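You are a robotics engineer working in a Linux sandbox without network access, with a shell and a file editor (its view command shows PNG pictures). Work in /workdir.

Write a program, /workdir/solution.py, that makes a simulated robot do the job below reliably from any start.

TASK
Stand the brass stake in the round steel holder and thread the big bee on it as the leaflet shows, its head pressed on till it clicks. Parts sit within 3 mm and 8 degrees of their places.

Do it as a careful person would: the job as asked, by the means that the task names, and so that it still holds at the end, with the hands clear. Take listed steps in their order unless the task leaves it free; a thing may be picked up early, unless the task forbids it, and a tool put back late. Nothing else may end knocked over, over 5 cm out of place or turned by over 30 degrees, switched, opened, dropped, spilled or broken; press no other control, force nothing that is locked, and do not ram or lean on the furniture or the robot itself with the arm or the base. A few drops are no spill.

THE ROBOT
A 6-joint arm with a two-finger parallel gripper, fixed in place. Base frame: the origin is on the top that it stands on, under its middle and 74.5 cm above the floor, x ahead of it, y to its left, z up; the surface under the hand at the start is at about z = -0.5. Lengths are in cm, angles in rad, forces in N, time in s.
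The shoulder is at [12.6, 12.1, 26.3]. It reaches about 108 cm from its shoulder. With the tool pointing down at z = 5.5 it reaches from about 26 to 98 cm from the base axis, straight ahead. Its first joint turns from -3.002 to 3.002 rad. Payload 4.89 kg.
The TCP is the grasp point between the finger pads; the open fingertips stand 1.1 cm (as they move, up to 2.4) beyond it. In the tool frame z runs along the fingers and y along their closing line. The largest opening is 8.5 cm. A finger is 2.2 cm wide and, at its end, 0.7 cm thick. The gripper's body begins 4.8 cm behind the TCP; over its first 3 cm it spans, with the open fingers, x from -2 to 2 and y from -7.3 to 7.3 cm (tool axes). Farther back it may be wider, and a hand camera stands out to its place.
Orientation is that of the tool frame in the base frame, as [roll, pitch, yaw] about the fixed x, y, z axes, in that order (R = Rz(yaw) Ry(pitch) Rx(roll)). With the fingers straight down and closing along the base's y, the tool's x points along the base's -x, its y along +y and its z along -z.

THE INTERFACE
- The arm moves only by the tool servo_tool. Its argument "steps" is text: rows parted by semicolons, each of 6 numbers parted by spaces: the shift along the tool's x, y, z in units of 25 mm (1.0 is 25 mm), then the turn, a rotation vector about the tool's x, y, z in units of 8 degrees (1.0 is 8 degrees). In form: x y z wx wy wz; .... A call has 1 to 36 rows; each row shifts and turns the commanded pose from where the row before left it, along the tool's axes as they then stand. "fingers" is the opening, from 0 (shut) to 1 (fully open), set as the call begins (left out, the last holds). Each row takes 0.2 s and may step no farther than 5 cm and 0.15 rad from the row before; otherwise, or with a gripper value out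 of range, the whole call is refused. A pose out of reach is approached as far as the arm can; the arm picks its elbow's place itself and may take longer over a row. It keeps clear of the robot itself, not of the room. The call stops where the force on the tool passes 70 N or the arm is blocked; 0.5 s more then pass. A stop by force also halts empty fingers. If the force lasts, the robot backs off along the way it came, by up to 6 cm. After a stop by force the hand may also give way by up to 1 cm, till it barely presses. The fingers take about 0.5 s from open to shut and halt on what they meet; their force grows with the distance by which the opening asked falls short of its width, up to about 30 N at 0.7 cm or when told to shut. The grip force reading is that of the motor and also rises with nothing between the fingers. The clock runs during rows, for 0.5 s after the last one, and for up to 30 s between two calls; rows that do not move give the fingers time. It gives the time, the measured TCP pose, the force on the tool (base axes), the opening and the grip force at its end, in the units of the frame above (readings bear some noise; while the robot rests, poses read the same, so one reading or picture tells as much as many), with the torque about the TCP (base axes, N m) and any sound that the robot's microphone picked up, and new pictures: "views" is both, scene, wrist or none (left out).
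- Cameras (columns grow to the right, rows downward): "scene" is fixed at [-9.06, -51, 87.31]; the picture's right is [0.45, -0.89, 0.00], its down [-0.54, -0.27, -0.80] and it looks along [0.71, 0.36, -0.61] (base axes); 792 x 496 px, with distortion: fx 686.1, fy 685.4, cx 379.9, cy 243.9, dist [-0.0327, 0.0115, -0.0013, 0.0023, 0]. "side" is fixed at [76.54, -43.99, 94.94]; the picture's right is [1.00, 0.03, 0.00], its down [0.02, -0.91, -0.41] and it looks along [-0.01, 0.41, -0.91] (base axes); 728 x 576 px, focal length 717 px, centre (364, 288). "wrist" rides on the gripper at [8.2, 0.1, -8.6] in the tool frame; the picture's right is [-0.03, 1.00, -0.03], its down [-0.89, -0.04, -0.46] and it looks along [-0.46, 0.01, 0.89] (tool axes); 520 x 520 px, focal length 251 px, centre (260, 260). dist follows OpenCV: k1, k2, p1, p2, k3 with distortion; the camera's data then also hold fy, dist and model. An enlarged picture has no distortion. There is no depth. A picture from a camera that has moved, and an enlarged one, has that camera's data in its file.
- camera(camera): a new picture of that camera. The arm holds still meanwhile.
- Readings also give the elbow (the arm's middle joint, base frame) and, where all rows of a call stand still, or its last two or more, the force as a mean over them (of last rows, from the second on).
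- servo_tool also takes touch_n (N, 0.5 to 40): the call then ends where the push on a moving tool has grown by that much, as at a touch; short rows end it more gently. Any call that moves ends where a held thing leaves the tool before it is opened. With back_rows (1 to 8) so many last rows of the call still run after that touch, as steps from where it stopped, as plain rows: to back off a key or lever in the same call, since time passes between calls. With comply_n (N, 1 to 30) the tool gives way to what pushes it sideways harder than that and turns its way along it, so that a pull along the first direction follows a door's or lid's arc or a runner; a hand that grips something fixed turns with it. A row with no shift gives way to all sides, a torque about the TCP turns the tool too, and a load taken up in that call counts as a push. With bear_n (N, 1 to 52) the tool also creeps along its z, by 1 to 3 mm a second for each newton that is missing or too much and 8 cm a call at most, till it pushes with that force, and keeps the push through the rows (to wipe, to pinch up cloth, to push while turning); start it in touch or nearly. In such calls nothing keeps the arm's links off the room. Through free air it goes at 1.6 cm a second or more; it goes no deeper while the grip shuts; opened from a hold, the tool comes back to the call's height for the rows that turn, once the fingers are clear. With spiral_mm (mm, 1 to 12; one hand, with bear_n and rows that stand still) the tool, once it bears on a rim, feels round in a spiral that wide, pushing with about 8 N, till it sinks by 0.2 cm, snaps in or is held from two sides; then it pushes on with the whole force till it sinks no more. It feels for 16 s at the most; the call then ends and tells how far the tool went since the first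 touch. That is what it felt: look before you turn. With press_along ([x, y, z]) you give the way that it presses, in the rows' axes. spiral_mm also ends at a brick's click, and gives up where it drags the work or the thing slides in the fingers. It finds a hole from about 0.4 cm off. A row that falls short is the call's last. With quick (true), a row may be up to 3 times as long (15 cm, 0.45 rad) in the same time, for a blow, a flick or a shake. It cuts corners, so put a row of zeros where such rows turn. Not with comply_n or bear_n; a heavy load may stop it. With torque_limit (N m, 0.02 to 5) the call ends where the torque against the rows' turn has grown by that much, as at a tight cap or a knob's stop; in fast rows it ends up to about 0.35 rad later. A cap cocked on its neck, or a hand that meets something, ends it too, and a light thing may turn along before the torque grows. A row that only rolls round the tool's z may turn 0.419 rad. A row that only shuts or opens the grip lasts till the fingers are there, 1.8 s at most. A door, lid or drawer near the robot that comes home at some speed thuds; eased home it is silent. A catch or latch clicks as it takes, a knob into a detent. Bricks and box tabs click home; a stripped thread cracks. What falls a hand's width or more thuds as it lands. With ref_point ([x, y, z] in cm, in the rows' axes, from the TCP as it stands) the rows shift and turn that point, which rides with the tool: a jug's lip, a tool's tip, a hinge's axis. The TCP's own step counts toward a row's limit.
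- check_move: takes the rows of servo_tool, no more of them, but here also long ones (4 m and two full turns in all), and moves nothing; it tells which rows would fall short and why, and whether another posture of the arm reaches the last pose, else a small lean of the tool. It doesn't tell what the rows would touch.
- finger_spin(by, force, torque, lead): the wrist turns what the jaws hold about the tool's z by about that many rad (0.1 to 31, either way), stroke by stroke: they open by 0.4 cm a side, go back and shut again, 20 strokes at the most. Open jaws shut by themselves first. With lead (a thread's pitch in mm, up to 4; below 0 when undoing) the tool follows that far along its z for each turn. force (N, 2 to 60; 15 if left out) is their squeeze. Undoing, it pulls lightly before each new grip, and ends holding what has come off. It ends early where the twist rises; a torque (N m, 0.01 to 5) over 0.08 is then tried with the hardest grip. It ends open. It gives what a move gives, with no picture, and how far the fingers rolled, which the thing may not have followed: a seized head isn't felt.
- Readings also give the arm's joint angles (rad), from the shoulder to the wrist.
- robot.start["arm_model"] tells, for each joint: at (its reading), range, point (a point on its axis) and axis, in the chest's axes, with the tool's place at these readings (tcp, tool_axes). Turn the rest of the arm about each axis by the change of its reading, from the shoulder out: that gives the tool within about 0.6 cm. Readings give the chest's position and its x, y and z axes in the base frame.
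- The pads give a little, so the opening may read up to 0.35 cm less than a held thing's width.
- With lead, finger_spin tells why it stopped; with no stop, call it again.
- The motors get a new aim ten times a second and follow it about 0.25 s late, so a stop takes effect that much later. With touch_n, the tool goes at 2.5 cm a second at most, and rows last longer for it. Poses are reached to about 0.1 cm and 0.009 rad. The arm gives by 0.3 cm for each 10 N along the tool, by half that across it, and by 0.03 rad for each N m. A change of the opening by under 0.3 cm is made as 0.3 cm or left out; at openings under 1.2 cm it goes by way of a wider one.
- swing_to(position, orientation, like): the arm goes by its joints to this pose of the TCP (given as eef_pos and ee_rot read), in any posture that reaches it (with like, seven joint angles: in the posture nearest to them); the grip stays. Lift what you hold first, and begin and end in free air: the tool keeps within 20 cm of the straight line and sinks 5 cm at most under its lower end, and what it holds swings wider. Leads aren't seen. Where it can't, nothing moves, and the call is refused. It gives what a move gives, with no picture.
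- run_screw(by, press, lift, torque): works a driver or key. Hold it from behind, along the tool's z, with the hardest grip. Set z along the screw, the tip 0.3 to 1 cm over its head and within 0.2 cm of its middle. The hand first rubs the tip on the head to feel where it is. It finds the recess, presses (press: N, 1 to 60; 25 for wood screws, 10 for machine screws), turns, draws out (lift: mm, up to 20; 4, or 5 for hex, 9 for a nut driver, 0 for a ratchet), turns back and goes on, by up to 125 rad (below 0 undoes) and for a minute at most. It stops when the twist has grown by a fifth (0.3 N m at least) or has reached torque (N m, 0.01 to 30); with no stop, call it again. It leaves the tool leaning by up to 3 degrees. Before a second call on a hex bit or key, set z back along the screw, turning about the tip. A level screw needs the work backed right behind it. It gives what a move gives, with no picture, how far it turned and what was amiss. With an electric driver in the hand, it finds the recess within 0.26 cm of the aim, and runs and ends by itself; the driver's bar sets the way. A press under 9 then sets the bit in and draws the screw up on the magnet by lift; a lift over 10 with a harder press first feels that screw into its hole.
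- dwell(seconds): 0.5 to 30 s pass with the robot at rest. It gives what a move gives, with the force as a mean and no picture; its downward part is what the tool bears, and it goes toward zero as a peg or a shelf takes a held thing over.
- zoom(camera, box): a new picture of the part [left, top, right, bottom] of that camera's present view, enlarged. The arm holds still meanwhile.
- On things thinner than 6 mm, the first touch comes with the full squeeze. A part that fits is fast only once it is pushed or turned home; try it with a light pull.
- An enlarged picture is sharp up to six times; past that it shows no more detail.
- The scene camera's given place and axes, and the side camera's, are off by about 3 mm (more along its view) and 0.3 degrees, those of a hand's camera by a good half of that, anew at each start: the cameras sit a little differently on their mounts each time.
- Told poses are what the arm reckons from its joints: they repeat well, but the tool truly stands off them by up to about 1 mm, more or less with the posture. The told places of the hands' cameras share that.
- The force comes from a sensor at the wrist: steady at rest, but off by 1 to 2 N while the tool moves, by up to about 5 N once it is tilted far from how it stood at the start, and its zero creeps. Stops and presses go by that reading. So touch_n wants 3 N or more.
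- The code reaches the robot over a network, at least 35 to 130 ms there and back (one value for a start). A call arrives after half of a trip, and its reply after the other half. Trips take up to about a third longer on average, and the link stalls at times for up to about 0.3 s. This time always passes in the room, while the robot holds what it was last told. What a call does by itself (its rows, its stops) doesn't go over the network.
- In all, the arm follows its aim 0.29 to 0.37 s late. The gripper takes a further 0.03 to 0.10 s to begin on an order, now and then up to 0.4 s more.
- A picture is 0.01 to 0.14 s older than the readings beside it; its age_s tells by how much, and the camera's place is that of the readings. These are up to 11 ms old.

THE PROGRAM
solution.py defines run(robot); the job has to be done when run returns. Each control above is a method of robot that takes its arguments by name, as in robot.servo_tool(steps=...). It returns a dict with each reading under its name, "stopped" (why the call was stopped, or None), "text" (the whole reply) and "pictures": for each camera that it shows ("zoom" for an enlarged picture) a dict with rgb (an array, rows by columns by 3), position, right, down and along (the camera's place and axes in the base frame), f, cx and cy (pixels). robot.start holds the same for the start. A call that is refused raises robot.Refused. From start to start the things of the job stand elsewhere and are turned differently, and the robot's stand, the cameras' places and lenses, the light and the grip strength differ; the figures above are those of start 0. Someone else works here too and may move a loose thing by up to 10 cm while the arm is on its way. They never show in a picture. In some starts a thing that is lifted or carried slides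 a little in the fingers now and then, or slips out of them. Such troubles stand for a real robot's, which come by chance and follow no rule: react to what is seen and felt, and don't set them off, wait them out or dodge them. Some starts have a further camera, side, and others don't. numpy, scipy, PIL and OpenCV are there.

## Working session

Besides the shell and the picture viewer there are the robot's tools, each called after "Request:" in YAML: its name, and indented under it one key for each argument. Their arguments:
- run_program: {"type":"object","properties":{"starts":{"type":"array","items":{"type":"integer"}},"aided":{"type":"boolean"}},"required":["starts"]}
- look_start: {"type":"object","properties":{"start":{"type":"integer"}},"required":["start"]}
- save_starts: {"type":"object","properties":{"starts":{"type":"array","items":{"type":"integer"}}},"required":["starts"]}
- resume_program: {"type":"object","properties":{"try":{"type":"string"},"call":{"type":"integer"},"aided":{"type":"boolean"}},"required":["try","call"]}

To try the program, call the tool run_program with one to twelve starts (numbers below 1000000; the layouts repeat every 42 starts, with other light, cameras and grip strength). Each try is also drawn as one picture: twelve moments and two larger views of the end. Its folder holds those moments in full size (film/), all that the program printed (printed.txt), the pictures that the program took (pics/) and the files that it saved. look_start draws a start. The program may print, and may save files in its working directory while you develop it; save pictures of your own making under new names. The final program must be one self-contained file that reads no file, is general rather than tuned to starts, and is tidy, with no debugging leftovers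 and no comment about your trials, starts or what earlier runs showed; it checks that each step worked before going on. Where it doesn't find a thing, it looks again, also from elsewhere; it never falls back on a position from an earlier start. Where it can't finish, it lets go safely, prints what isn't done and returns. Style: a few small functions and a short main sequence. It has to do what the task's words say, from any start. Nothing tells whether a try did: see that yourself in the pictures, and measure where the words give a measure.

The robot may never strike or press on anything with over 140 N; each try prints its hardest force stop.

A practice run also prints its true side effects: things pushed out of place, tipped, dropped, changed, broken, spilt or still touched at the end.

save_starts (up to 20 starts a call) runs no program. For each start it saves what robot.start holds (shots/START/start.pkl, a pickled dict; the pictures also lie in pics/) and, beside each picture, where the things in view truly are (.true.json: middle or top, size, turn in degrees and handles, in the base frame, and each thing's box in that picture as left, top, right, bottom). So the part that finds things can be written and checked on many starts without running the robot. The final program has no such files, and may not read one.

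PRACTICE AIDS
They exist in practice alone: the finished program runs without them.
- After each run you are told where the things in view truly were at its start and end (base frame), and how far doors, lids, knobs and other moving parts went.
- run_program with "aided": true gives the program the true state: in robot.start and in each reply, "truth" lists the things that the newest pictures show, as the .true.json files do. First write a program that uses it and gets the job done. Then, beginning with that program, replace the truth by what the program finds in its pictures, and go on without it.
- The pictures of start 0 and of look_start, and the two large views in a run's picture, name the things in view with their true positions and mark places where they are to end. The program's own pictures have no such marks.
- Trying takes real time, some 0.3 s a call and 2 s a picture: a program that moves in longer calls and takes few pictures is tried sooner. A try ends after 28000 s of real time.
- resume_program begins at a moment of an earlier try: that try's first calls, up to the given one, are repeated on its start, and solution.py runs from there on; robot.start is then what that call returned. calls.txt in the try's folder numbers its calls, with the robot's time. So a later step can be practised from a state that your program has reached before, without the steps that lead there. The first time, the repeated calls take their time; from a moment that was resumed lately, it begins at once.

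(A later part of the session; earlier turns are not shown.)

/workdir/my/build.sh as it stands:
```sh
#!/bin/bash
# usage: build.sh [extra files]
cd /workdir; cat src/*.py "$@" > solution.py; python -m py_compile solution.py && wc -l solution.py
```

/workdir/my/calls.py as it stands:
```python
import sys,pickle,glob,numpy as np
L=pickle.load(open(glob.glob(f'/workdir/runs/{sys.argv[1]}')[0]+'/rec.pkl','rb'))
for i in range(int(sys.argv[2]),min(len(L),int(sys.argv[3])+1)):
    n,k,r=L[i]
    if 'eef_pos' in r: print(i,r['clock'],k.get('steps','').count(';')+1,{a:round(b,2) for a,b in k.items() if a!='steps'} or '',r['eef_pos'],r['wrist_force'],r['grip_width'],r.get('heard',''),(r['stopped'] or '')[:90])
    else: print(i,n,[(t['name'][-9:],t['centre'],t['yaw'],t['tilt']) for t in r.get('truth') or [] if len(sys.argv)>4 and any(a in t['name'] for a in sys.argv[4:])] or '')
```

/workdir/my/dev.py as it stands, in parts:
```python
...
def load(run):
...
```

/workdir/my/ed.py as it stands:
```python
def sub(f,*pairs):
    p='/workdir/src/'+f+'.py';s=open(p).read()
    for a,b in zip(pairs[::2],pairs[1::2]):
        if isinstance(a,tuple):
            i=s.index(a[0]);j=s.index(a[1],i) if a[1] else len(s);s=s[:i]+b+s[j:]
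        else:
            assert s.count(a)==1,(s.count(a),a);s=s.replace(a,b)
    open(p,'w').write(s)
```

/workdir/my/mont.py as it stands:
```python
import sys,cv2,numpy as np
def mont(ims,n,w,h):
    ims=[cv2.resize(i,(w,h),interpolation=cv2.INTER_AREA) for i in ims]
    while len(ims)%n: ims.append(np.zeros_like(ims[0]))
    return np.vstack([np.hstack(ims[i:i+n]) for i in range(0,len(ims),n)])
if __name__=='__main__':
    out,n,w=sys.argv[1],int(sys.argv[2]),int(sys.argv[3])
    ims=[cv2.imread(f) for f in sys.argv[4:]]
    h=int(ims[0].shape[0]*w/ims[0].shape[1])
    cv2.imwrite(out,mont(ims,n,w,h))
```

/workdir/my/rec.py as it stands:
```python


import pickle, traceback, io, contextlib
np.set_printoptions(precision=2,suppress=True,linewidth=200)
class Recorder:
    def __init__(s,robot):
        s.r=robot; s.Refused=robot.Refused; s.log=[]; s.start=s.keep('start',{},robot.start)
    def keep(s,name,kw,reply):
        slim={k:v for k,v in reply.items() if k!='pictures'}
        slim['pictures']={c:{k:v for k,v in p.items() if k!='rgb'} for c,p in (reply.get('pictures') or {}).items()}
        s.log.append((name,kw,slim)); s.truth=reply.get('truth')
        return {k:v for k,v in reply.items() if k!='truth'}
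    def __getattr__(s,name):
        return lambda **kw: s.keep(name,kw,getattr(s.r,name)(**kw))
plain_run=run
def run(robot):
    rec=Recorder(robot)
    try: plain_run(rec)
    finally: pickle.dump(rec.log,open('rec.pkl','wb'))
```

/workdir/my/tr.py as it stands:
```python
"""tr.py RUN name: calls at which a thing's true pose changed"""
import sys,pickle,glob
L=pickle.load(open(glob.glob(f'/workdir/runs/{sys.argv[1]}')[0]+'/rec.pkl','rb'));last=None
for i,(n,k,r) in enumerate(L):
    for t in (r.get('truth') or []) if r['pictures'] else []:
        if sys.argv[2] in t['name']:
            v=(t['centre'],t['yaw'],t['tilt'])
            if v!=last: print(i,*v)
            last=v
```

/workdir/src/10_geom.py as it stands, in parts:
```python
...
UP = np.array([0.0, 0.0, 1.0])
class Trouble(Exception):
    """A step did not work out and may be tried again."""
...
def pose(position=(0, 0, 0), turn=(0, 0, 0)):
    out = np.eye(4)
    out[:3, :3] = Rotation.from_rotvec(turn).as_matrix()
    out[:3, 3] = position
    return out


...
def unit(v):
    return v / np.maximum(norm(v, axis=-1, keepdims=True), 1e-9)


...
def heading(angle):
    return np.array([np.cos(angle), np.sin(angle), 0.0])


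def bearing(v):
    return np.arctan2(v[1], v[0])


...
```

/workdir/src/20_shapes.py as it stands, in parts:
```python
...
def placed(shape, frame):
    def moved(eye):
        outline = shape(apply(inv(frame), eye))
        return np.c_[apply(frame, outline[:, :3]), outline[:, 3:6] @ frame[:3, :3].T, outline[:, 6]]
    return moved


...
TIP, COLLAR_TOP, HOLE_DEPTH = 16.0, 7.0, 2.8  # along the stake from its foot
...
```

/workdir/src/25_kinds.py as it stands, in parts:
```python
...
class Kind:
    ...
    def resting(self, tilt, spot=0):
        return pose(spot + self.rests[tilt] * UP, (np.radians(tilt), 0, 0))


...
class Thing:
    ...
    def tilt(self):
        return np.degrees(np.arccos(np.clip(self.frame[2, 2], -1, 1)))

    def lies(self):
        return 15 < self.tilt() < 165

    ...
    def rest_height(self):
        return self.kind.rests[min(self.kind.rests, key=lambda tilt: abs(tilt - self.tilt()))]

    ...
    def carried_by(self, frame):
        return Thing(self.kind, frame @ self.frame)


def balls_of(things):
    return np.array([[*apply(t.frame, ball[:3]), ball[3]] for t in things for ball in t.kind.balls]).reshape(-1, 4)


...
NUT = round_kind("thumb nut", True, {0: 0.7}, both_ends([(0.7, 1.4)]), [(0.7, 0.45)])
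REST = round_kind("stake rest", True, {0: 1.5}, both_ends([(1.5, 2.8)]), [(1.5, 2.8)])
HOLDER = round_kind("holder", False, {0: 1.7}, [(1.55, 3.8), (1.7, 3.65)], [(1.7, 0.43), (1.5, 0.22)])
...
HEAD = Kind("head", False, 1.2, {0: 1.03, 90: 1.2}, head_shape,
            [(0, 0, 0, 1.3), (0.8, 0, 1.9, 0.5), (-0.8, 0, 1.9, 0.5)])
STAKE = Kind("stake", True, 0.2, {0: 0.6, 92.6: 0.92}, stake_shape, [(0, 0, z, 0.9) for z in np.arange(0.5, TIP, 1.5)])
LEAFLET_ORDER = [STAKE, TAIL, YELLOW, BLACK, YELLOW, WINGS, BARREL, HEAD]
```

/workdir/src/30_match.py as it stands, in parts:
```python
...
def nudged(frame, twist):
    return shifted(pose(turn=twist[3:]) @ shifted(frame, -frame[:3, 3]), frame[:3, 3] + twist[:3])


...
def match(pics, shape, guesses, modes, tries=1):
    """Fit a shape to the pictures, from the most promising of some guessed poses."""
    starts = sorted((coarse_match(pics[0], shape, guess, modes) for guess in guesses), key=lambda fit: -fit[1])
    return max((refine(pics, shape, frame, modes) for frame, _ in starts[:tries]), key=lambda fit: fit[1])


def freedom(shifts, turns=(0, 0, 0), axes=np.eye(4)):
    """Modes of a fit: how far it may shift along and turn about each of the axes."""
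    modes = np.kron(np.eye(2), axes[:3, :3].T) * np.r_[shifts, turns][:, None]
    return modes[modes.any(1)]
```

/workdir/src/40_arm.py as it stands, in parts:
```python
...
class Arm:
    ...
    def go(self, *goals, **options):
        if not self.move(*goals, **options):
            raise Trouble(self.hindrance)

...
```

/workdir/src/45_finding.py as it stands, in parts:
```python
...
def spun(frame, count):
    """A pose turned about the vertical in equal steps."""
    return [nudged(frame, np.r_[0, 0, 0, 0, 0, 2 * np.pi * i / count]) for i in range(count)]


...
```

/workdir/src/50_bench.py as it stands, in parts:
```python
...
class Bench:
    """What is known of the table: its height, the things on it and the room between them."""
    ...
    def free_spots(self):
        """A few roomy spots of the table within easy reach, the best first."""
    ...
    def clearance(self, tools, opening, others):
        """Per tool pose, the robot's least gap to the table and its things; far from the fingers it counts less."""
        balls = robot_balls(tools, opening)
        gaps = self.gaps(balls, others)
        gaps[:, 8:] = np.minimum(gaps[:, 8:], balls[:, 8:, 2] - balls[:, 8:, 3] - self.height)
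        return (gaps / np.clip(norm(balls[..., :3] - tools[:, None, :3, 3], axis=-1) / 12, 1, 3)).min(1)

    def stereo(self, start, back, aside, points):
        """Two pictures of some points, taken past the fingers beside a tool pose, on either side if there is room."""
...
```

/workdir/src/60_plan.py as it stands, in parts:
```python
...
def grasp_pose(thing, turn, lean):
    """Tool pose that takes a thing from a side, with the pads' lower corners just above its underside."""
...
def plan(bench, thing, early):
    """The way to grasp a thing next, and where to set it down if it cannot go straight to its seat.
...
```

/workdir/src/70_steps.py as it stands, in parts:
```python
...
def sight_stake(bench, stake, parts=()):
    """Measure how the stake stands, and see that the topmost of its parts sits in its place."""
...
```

```bash
cd /workdir/my; cat > t3.py <<'E'
from dev import *
d,F=pickle.load(open('b4231.pkl','rb'))
K={k.name:k for k in LEAFLET_ORDER+[NUT,REST,HOLDER]}
b=Bench.__new__(Bench);b.__dict__.update(d);b.things=[Thing(K[n],f) for n,f in d['things']]
print([(t.kind.name,t.frame[:2,3].round(0)) for t in b.things]);print(list(b.free_spots()))
th=Thing(HEAD,F)
print(plan(b,th,True))
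b.things=[t for t in b.things if t.kind in (NUT,REST,HOLDER)];print(list(b.free_spots()));print(plan(b,th,False))
b.room[:]=50;b.headroom[:]=50;b.things=[t for t in b.things if t.kind is HOLDER];print(plan(b,th,False))
for lean in np.radians(np.arange(-70,71,5)):
    T=np.array([grasp_pose(Thing(HEAD,HEAD.resting(t,np.array([70,0,b.height]))),np.pi,lean) for t in (0,90)])
    print(round(np.degrees(lean)),b.clearance(T,3.9,balls_of([])).round(2),end='; ')
E
OMP_NUM_THREADS=1 python t3.py; echo; python - <<'E'
import pickle,glob,collections
C=collections.defaultdict(set)
for f in sorted(glob.glob('/workdir/runs/*/rec.pkl')):
    L=pickle.load(open(f,'rb'))
    for n,k,r in L:
        for t in (r.get('truth') or []):
            if t['name']=='bee head' and t['centre'][2]<2.3 and t['tilt']>93: C[f.split('/')[3]].add(t['tilt'])
print(dict(C))
E
```

```text
[('thumb nut', array([  7., -53.])), ('thumb nut', array([ -0., -53.])), ('holder', array([ 14., -70.])), ('stake rest', array([  1., -74.])), ('stake', array([  1., -74.])), ('tail bead', array([ 20., -76.])), ('yellow flat bead', array([ -5., -56.])), ('yellow flat bead', array([ -1., -65.])), ('black flat bead', array([ 13., -58.])), ('pair of wings', array([ 15., -90.])), ('barrel bead', array([ 18., -64.]))]
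[array([ -4.5, -82.5,   0. ]), array([  3. , -85.5,   0. ]), array([  4.5, -60. ,   0. ]), array([ 19.5, -54. ,   0. ])]
(None, None)
[array([ -6. , -64.5,   0. ]), array([  1.5, -61.5,   0. ]), array([ 18., -57.,   0.]), array([  7.5, -82.5,   0. ])]
(None, None)
((np.float64(0.0), np.float64(0.0)), array([[ -0.766,   0.473,   0.435,  -4.5  ],
       [  0.527,   0.076,   0.846, -81.   ],
       [  0.367,   0.878,  -0.308,   0.808],
       [  0.   ,   0.   ,   0.   ,   1.   ]]))
-70 [-5.45 -5.72]; -65 [-4.32 -4.59]; -60 [-3.17 -3.44]; -55 [-2.03 -2.3 ]; -50 [-0.88 -1.15]; -45 [ 0.24 -0.03]; -40 [1.35 1.08]; -35 [2.42 2.15]; -30 [3.45 3.18]; -25 [3.73 3.46]; -20 [3.81 3.54]; -15 [3.85 3.58]; -10 [3.85 3.58]; -5 [3.81 3.54]; 0 [3.73 3.46]; 5 [3.81 3.54]; 10 [3.85 3.58]; 15 [3.85 3.58]; 20 [3.81 3.54]; 25 [3.73 3.46]; 30 [3.62 3.35]; 35 [3.47 3.2 ]; 40 [3.28 3.01]; 45 [3.06 2.79]; 50 [2.81 2.54]; 55 [2.53 2.26]; 60 [2.22 1.95]; 65 [1.88 1.61]; 70 [1.52 1.25]; 
{'019_start13': {107, 108}, '020_start50001': {108}, '020_start6': {107, 108}, '021_start15': {146}, '021_start16': {115}, '021_start18': {107, 108}, '021_start19': {108}, '021_start20': {107, 108}, '022_start16': {107, 108}, '022_start27': {97, 107, 108}, '023_start31': {107, 108}, '026_start29': {105, 107}, '026_start31': {107, 108}, '026_start34': {107, 108}, '026_start36': {106, 107, 108}, '026_start38': {107, 108}, '027_start104': {108}, '027_start107': {107, 108}, '027_start109': {114, 115}, '028_start128': {107, 108}, '028_start131': {115, 116}, '029_start131': {107, 108, 115, 122, 125}, '030_start113': {114, 115, 108}, '031_start125': {107, 108, 101}, '031_start140': {107, 108, 102, 103}, '032_start202': {147}, '045_start251': {108, 107, 111, 95}, '047_start310': {160, 107, 108}, '048_start308': {108}, '048_start317':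 {108}, '048_start321': {107, 108}, '053_start23456': {108}, '053_start67890': {107, 108}, '053_start999999': {107, 108}, '054_start4231': {108}}
```

```bash
cd /workdir/my; cat > e.py <<'E'
from ed import sub
sub('60_plan','Thing(kind, kind.resting(0 if thing.lies() else 87, bench.height * UP))','righted(thing)',
'def plan(bench, thing, early):','''def righted(thing):
    """A thing on the table, turned as far toward upright as the hand can turn it at one go."""
    turn = np.radians(min(thing.tilt(), 93)) * heading(bearing(thing.frame[:3, 2]) - np.pi / 2)
    raised = Thing(thing.kind, nudged(thing.frame, np.r_[0, 0, 0, turn]))
    return raised.carried_by(pose((raised.rest_height() - thing.rest_height()) * UP))


def plan(bench, thing, early):''')
E
python e.py; OMP_NUM_THREADS=1 python t3.py | sed -n 3,12p | cut -c1-150; python - <<'E'
import pickle,glob,collections
C=collections.defaultdict(list);N=0
for f in sorted(glob.glob('/workdir/runs/*/rec.pkl')):
    L=pickle.load(open(f,'rb'));N+=1;w=9
    for n,k,r in L:
        w=r.get('grip_width',w)
        for t in (r.get('truth') or []):
            if t['name']=='brass stake' and t['tilt']>15 and w>8 and t['tilt'] not in C[f.split('/')[3]]: C[f.split('/')[3]].append(t['tilt'])
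print(N,dict(C))
E
python calls.py 054_start999999 58 70 stake | cut -c1-170
```

```text
((np.float64(3.141592653589793), np.float64(0.9599310885968813)), array([[  0.417,   0.871,  -0.257,   4.5  ],
       [ -0.903,   0.429,  -0.013, -60.   ],
       [  0.099,   0.238,   0.966,   0.638],
       [  0.   ,   0.   ,   0.   ,   1.   ]]))
[array([ -6. , -64.5,   0. ]), array([  1.5, -61.5,   0. ]), array([ 18., -57.,   0.]), array([  7.5, -82.5,   0. ])]
((np.float64(3.141592653589793), np.float64(0.9599310885968813)), array([[  0.749,   0.622,  -0.23 ,  -6.   ],
       [ -0.655,   0.746,  -0.116, -64.5  ],
       [  0.099,   0.238,   0.966,   0.638],
       [  0.   ,   0.   ,   0.   ,   1.   ]]))
((np.float64(3.141592653589793), np.float64(0.9599310885968813)), array([[  0.951,   0.264,  -0.163,  -6.   ],
167 {'026_start34': [103, 92], '053_start999999': [92], '054_start999999': [72]}
58 zoom [('ass stake', [17.8, -74.8, 8.2], -41.0, 2), ('take rest', [17.8, -75.0, 1.1], -56.0, 0)]
59 92.3 3 {'touch_n': 10} [17.74, -74.71, 19.7] [-1.2, 0.4, -0.5] 1.88  
60 95.3 3 {'touch_n': 5} [17.69, -74.66, 14.66] [-1.1, 0.4, -0.8] 1.88  
61 96.7 2 {'fingers': 0.0} [17.69, -74.66, 14.67] [-1.2, -0.2, -0.2] 0.4  
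62 98.5 5  [17.63, -74.57, 18.19] [-0.3, 0.1, -1.3] 0.4  
63 zoom [('ass stake', [17.7, -74.7, 11.7], -41.0, 2), ('take rest', [17.8, -75.0, 1.1], -56.0, 0)]
64 zoom [('ass stake', [17.7, -74.7, 11.7], -41.0, 2), ('take rest', [17.8, -75.0, 1.1], -56.0, 0)]
65 103.5 13  [24.11, -95.9, 21.06] [-0.8, 0.1, -1.0] 0.0  stopped in row 11: the held thing left the tool; the commanded pose is now the measured on
66 104.8 2 {'fingers': 0.22} [24.12, -95.9, 21.03] [-0.8, 0.0, -0.7] 1.88  
67 106.7 5  [24.12, -95.9, 31.05] [-1.1, 0.1, -1.1] 1.88  
68 108.5 5  [24.12, -95.9, 31.04] [-1.3, 0.2, -1.0] 1.88  
69 113.1 19 {'fingers': 1.0} [16.42, -44.04, 31.01] [0.0, -0.1, 0.0] 8.52  
70 zoom [('ass stake', [22.6, -91.3, 2.2], -15.0, 72)]
```

View /workdir/runs/054_start999999/film.png

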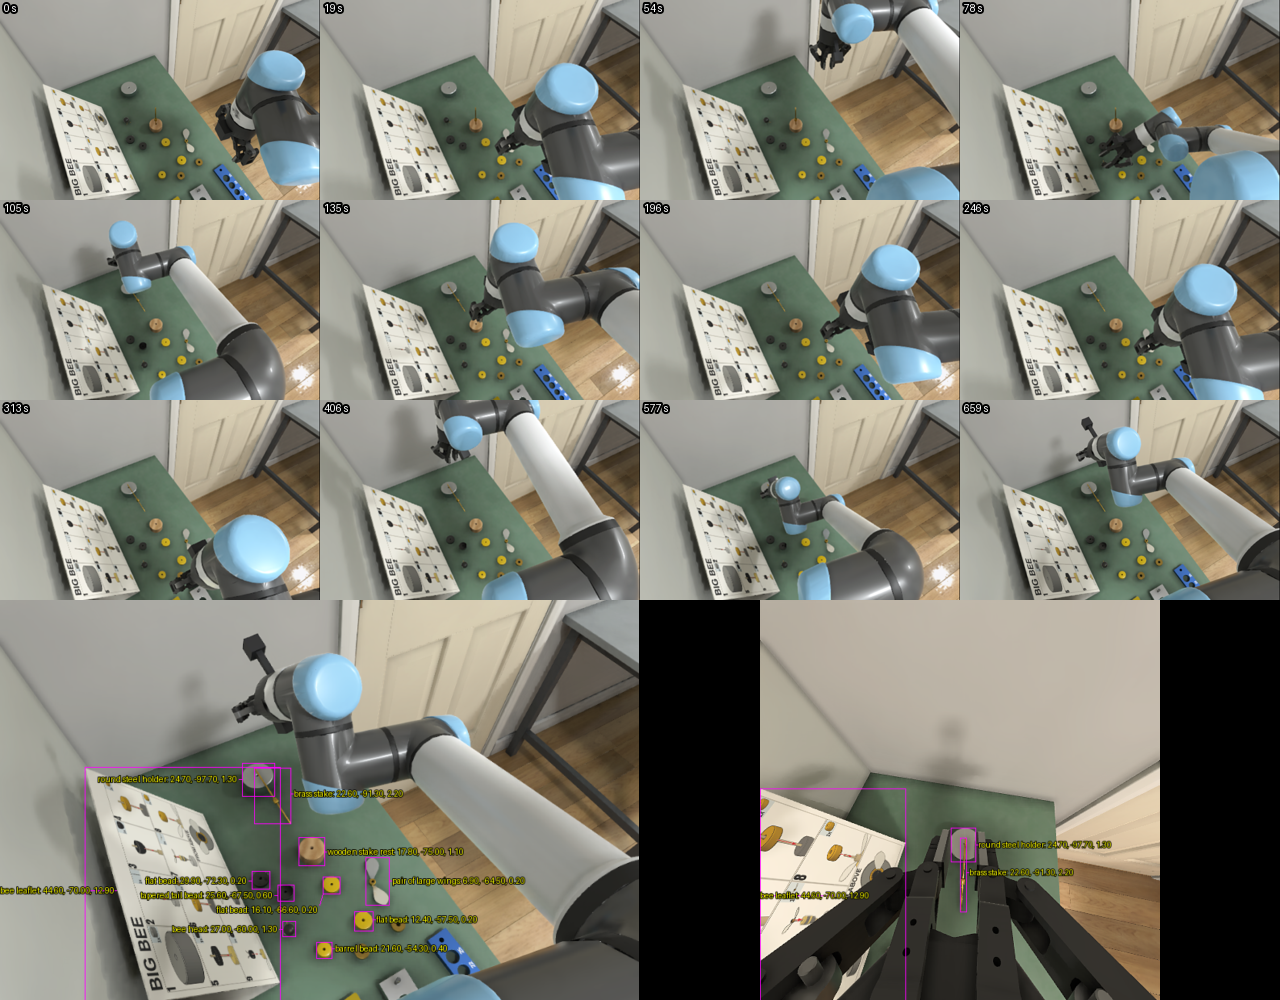

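```bash
cd /workdir/my; grep -n "6\.4" ../src/*.py | cut -c1-170; cat > e.py <<'E'
from ed import sub
sub('20_shapes','TIP, COLLAR_TOP, HOLE_DEPTH = 16.0, 7.0, 2.8','TIP, COLLAR, COLLAR_TOP, HOLE_DEPTH = 16.0, 6.4, 7.0, 2.8','pose(6.4 * UP))','pose(COLLAR * UP))')
sub('45_finding','turn[:3, 2] * [-6.4, -6.4, 0]','-COLLAR * turn[:3, 2] * [1, 1, 0]')
sub('60_plan','height = thing.rest_height() + centre[2] - frame[2, 3] - spare','height = (0.51 if kind is STAKE else thing.rest_height()) - spare')
sub('70_steps','def slides(held):','''def sight_fallen(bench, stake):
    """Measure how a fallen stake lies, perhaps with one end propped up."""
    pics = bench.stereo(bench.arm.tool, 2, 5.5, balls_of([stake])[:, :3])
    shape, guesses = placed(stake_shape, pose(-COLLAR * UP)), spun(stake.frame @ pose(COLLAR * UP), 150)
    seen, _ = match(pics[:1], shape, guesses, freedom((2.5, 2.5, 0), (0, 0, 0.1)), tries=4)
    ray = unit(pics[0]["position"] - seen[:3, 3])
    nearer, pitch = np.r_[3.5 * ray, 0, 0, 0], np.r_[0, 0, 0, 0.1 * unit(np.cross(ray, seen[:3, 2]))]
    guesses = [nudged(seen, n * pitch) for n in range(-4, 5)]
    seen, quality = match(pics[::-1], shape, guesses, np.r_[[nearer, pitch], freedom([0.1] * 3, [0.02] * 3)], tries=4)
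    if quality < 0.35:
        raise Trouble("the stake is no longer where it was seen")
    stake.frame = seen @ pose(-COLLAR * UP)


def slides(held):''','''        sight_stake(bench, thing)
    else:
''','''        sight_stake(bench, thing)
    elif thing.kind is STAKE:
        sight_fallen(bench, thing)
    else:
''')
E
python e.py; cd ..; my/build.sh my/rec.py
```

```text
../src/20_shapes.py:105:collar_shape = placed(turned(both_ends([(0.54, 0.6), (0.58, 0.56)]), [(0.58, 0.56)]), pose(6.4 * UP))
../src/45_finding.py:88:        return [shifted(turn, turn[:3, 2] * [-6.4, -6.4, 0]) for turn in spun(frame, 180)]
1417 solution.py
```

Request:
resume_program:
  try: "054_start999999"
  call: 68
  aided: true

```text
start 999999: the program ran to its end; ended at 722 s after 298 calls; force stops 0; side effects: none; picture: runs/055_start999999/film.png
truly, at the start (base frame, cm): round steel holder middle [24.7, -97.7, 1.3], turned 162.0 degrees; brass stake middle [17.8, -74.8, 8.2], turned -41.0 degrees; tapered tail bead middle [25.6, -67.5, 0.6], turned 156.0 degrees; flat bead middle [16.1, -66.6, 0.2], turned 36.0 degrees; flat bead middle [29.9, -72.3, 0.2], turned 30.0 degrees; flat bead middle [12.4, -57.5, 0.2], turned -100.0 degrees; pair of large wings middle [6.9, -64.5, 0.2], turned 83.0 degrees; barrel bead middle [21.6, -54.3, 0.4], turned -97.0 degrees; bee head middle [29.4, -81.1, 0.8], turned -161.0 degrees; thumb nut middle [6.2, -54.5, 0.3], turned 15.0 degrees; thumb nut middle [14.8, -51.8, 0.3], turned -26.0 degrees; guide plate middle [-2.9, -40.0, 0.3], turned -75.0 degrees; cutter die middle [9.2, -35.3, 2.1], turned -79.0 degrees; can strip middle [17.8, -35.0, 0.8], turned -75.0 degrees; strip rest middle [17.8, -35.0, 0.2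], turned -75.0 degrees; round punch middle [-3.0, -21.1, 2.6], turned -79.0 degrees
truly, at the end (base frame, cm): round steel holder middle [24.7, -97.7, 1.3], turned 162.0 degrees; brass stake middle [24.9, -97.5, 8.2], turned 5.0 degrees; tapered tail bead middle [24.9, -97.5, 8.2], turned 12.0 degrees; flat bead middle [25.1, -97.5, 11.9], turned -118.0 degrees; flat bead middle [25.0, -97.5, 10.8], turned -134.0 degrees; flat bead middle [24.9, -97.5, 9.7], turned 131.0 degrees; pair of large wings middle [25.8, -97.1, 13.1], turned -61.0 degrees; barrel bead middle [25.1, -97.4, 14.4], turned 108.0 degrees; bee head middle [25.2, -97.3, 16.9], turned -61.0 degrees; bee leaflet middle [44.6, -70.0, 12.9], turned -79.0 degrees; wooden stake rest middle [17.8, -75.0, 1.1], turned -56.0 degrees
```

Request:
resume_program:
  try: "054_start4231"
  call: 57
  aided: true

```text
start 4231: the program ran to its end; ended at 522 s after 260 calls; force stops 0; side effects: none; picture: runs/056_start4231/film.png
truly, at the start (base frame, cm): round steel holder middle [13.9, -70.3, 1.4], turned -70.0 degrees; brass stake middle [1.6, -73.6, 8.2], turned -76.0 degrees; tapered tail bead middle [20.3, -76.3, 0.7], turned -70.0 degrees; flat bead middle [-5.0, -56.4, 0.2], turned 88.0 degrees; flat bead middle [12.8, -58.3, 0.2], turned -80.0 degrees; flat bead middle [-1.4, -65.4, 0.2], turned 24.0 degrees; pair of large wings middle [13.7, -89.8, 0.3], turned 110.0 degrees; barrel bead middle [18.1, -64.3, 0.5], turned 35.0 degrees; bee head middle [9.4, -77.3, 0.9], turned -17.0 degrees; cutter leaflet middle [31.3, -28.1, 12.9], turned -86.0 degrees; round punch middle [14.2, -19.9, 2.7], turned -86.0 degrees; round punch middle [9.6, -20.3, 2.7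], turned -86.0 degrees; can strip middle [13.9, -37.6, 0.9], turned -68.0 degrees; strip rest middle [13.9, -37.6, 0.3], turned -68.0 degrees; round punch middle [5.0, -20.7, 2.7], turned -86.0 degrees; punch stand middle [2.7, -20.8, 0.5], turned -86.0 degrees
truly, at the end (base frame, cm): round steel holder middle [13.9, -70.3, 1.4], turned -70.0 degrees; brass stake middle [13.7, -70.4, 8.3], turned -70.0 degrees; tapered tail bead middle [13.8, -70.4, 8.2], turned -76.0 degrees; flat bead middle [13.7, -70.4, 9.8], turned 31.0 degrees; flat bead middle [13.7, -70.5, 10.9], turned -74.0 degrees; flat bead middle [13.6, -70.5, 12.0], turned 20.0 degrees; pair of large wings middle [12.8, -70.5, 13.1], turned 90.0 degrees; barrel bead middle [13.6, -70.6, 14.4], turned 45.0 degrees; bee head middle [13.5, -70.6, 16.9], turned 91.0 degrees; wooden stake rest middle [1.5, -73.8, 1.2], turned -109.0 degrees; bee leaflet middle [35.3, -78.0, 12.9], turned -88.0 degrees; thumb nut middle [7.1, -53.1, 0.4], turned 20.0 degrees; thumb nut middle [-0.1, -52.7, 0.4], turned 5.0 degrees
```

```bash
cd /workdir/my; cp -r ../src src_v13; python tr.py 055_start999999 'brass stake' | head -12; python tr.py 056_start4231 'bee head' | head; python tr.py 026_start34 'brass stake' | head -8; python calls.py 055_start999999 30 70 | cut -c1-110 | grep -v zoom | head -40; ls ../runs/026_start34
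```

```text
1 [22.6, -91.3, 2.2] -15.0 72
102 [27.1, -81.9, 5.3] 157.0 77
111 [27.1, -81.7, 0.1] -173.0 92
125 [24.7, -97.6, 12.5] -2.0 1
133 [24.8, -97.5, 8.2] -2.0 2
154 [24.8, -97.5, 8.2] -1.0 2
176 [24.8, -97.5, 8.2] 2.0 2
198 [24.9, -97.5, 8.2] 2.0 2
220 [24.9, -97.5, 8.2] 5.0 2
1 [18.8, -54.9, 0.6] -22.0 108
52 [4.3, -60.0, 3.3] -66.0 14
60 [4.7, -60.0, 1.3] -65.0 0
220 [15.0, -65.2, 21.0] 91.0 2
222 [17.3, -75.9, 20.7] 91.0 2
223 [17.3, -75.9, 20.8] 91.0 2
237 [14.3, -70.3, 17.5] 91.0 9
257 [13.5, -70.6, 16.9] 91.0 3
0 [22.7, -75.2, 8.3] -43.0 1
93 [14.0, -89.3, 11.0] -46.0 11
97 [22.8, -77.1, 8.7] -76.0 18
106 [17.5, -68.5, 1.6] -168.0 103
211 [30.8, -58.8, 5.0] 166.0 103
219 [30.8, -59.1, 0.2] -171.0 92
266 [13.5, -90.5, 12.4] -7.0 1
274 [13.5, -90.1, 8.3] -7.0 2
31 141.4 5  [8.16, -84.22, 31.04] [0.0, -0.1, -0.1] 8.52  
32 144.0 9 {'fingers': 1.0} [22.13, -82.81, 31.04] [0.0, 0.1, 0.2] 8.52  
35 146.7 5  [22.13, -82.81, 31.03] [-0.2, -0.1, 0.1] 8.52  
36 150.1 13 {'fingers': 0.24} [4.51, -79.5, 7.76] [0.5, -0.4, 0.6] 1.96  
37 153.0 3 {'touch_n': 5} [4.51, -79.53, 2.95] [0.4, -0.3, 0.1] 1.96  
38 156.1 19 {'touch_n': 4} [4.52, -79.56, 2.04] [0.2, -0.3, 0.8] 1.96  stopped in row 12: the force on the too
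39 159.1 11  [4.66, -79.72, 31.02] [0.5, -0.4, 0.0] 1.96  
40 162.9 15 {'fingers': 1.0} [16.5, -44.14, 30.93] [0.2, -0.7, -0.4] 8.52  
60 181.7 5  [16.48, -44.14, 31.02] [0.0, -0.6, -0.5] 8.52  
61 184.5 10 {'fingers': 1.0} [15.53, -62.25, 31.0] [0.2, 0.0, 0.1] 8.52  
68 192.6 5  [15.53, -62.24, 30.99] [0.3, -0.1, 0.1] 8.52  
69 195.4 9 {'fingers': 1.0} [12.36, -76.8, 31.0] [0.2, 0.0, -0.1] 8.52  
calls.txt
film
film.png
pics
printed.txt
rec.pkl
solution.py
```

Request:
resume_program:
  try: "053_start999999"
  call: 157
  aided: true

```text
start 999999: the program ran to its end; ended at 878 s after 317 calls; force stops 0; side effects: none; picture: runs/057_start999999/film.png
truly, at the start (base frame, cm): round steel holder middle [24.7, -97.7, 1.3], turned 162.0 degrees; brass stake middle [17.8, -74.8, 8.2], turned -41.0 degrees; tapered tail bead middle [25.6, -67.5, 0.6], turned 156.0 degrees; flat bead middle [16.1, -66.6, 0.2], turned 36.0 degrees; flat bead middle [29.9, -72.3, 0.2], turned 30.0 degrees; flat bead middle [12.4, -57.5, 0.2], turned -100.0 degrees; pair of large wings middle [6.9, -64.5, 0.2], turned 83.0 degrees; barrel bead middle [21.6, -54.3, 0.4], turned -97.0 degrees; bee head middle [29.4, -81.1, 0.8], turned -161.0 degrees; thumb nut middle [6.2, -54.5, 0.3], turned 15.0 degrees; thumb nut middle [14.8, -51.8, 0.3], turned -26.0 degrees; guide plate middle [-2.9, -40.0, 0.3], turned -75.0 degrees; cutter die middle [9.2, -35.3, 2.1], turned -79.0 degrees; can strip middle [17.8, -35.0, 0.8], turned -75.0 degrees; strip rest middle [17.8, -35.0, 0.2], turned -75.0 degrees; round punch middle [-3.0, -21.1, 2.6], turned -79.0 degrees
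truly, at the end (base frame, cm): round steel holder middle [24.7, -97.7, 1.3], turned 162.0 degrees; brass stake middle [24.9, -97.7, 8.2], turned 159.0 degrees; tapered tail bead middle [25.0, -97.7, 8.2], turned -13.0 degrees; flat bead middle [25.0, -97.6, 9.7], turned -127.0 degrees; flat bead middle [25.1, -97.7, 10.8], turned -127.0 degrees; flat bead middle [25.1, -97.6, 11.9], turned 111.0 degrees; pair of large wings middle [25.8, -97.1, 13.1], turned -49.0 degrees; barrel bead middle [25.2, -97.6, 14.4], turned 123.0 degrees; bee head middle [25.2, -97.7, 16.9], turned -49.0 degrees; bee leaflet middle [44.6, -70.0, 12.9], turned -79.0 degrees; wooden stake rest middle [17.9, -75.1, 1.1], turned -56.0 degrees
Setback: the stake slipped out of the fingers.
```

```bash
cd /workdir; my/build.sh; awk 'length>120' solution.py | head; grep -c Recorder solution.py; python -m pyflakes solution.py 2>&1 | head -3
```

```text
1398 solution.py
0
python3.13: No module named pyflakes
```

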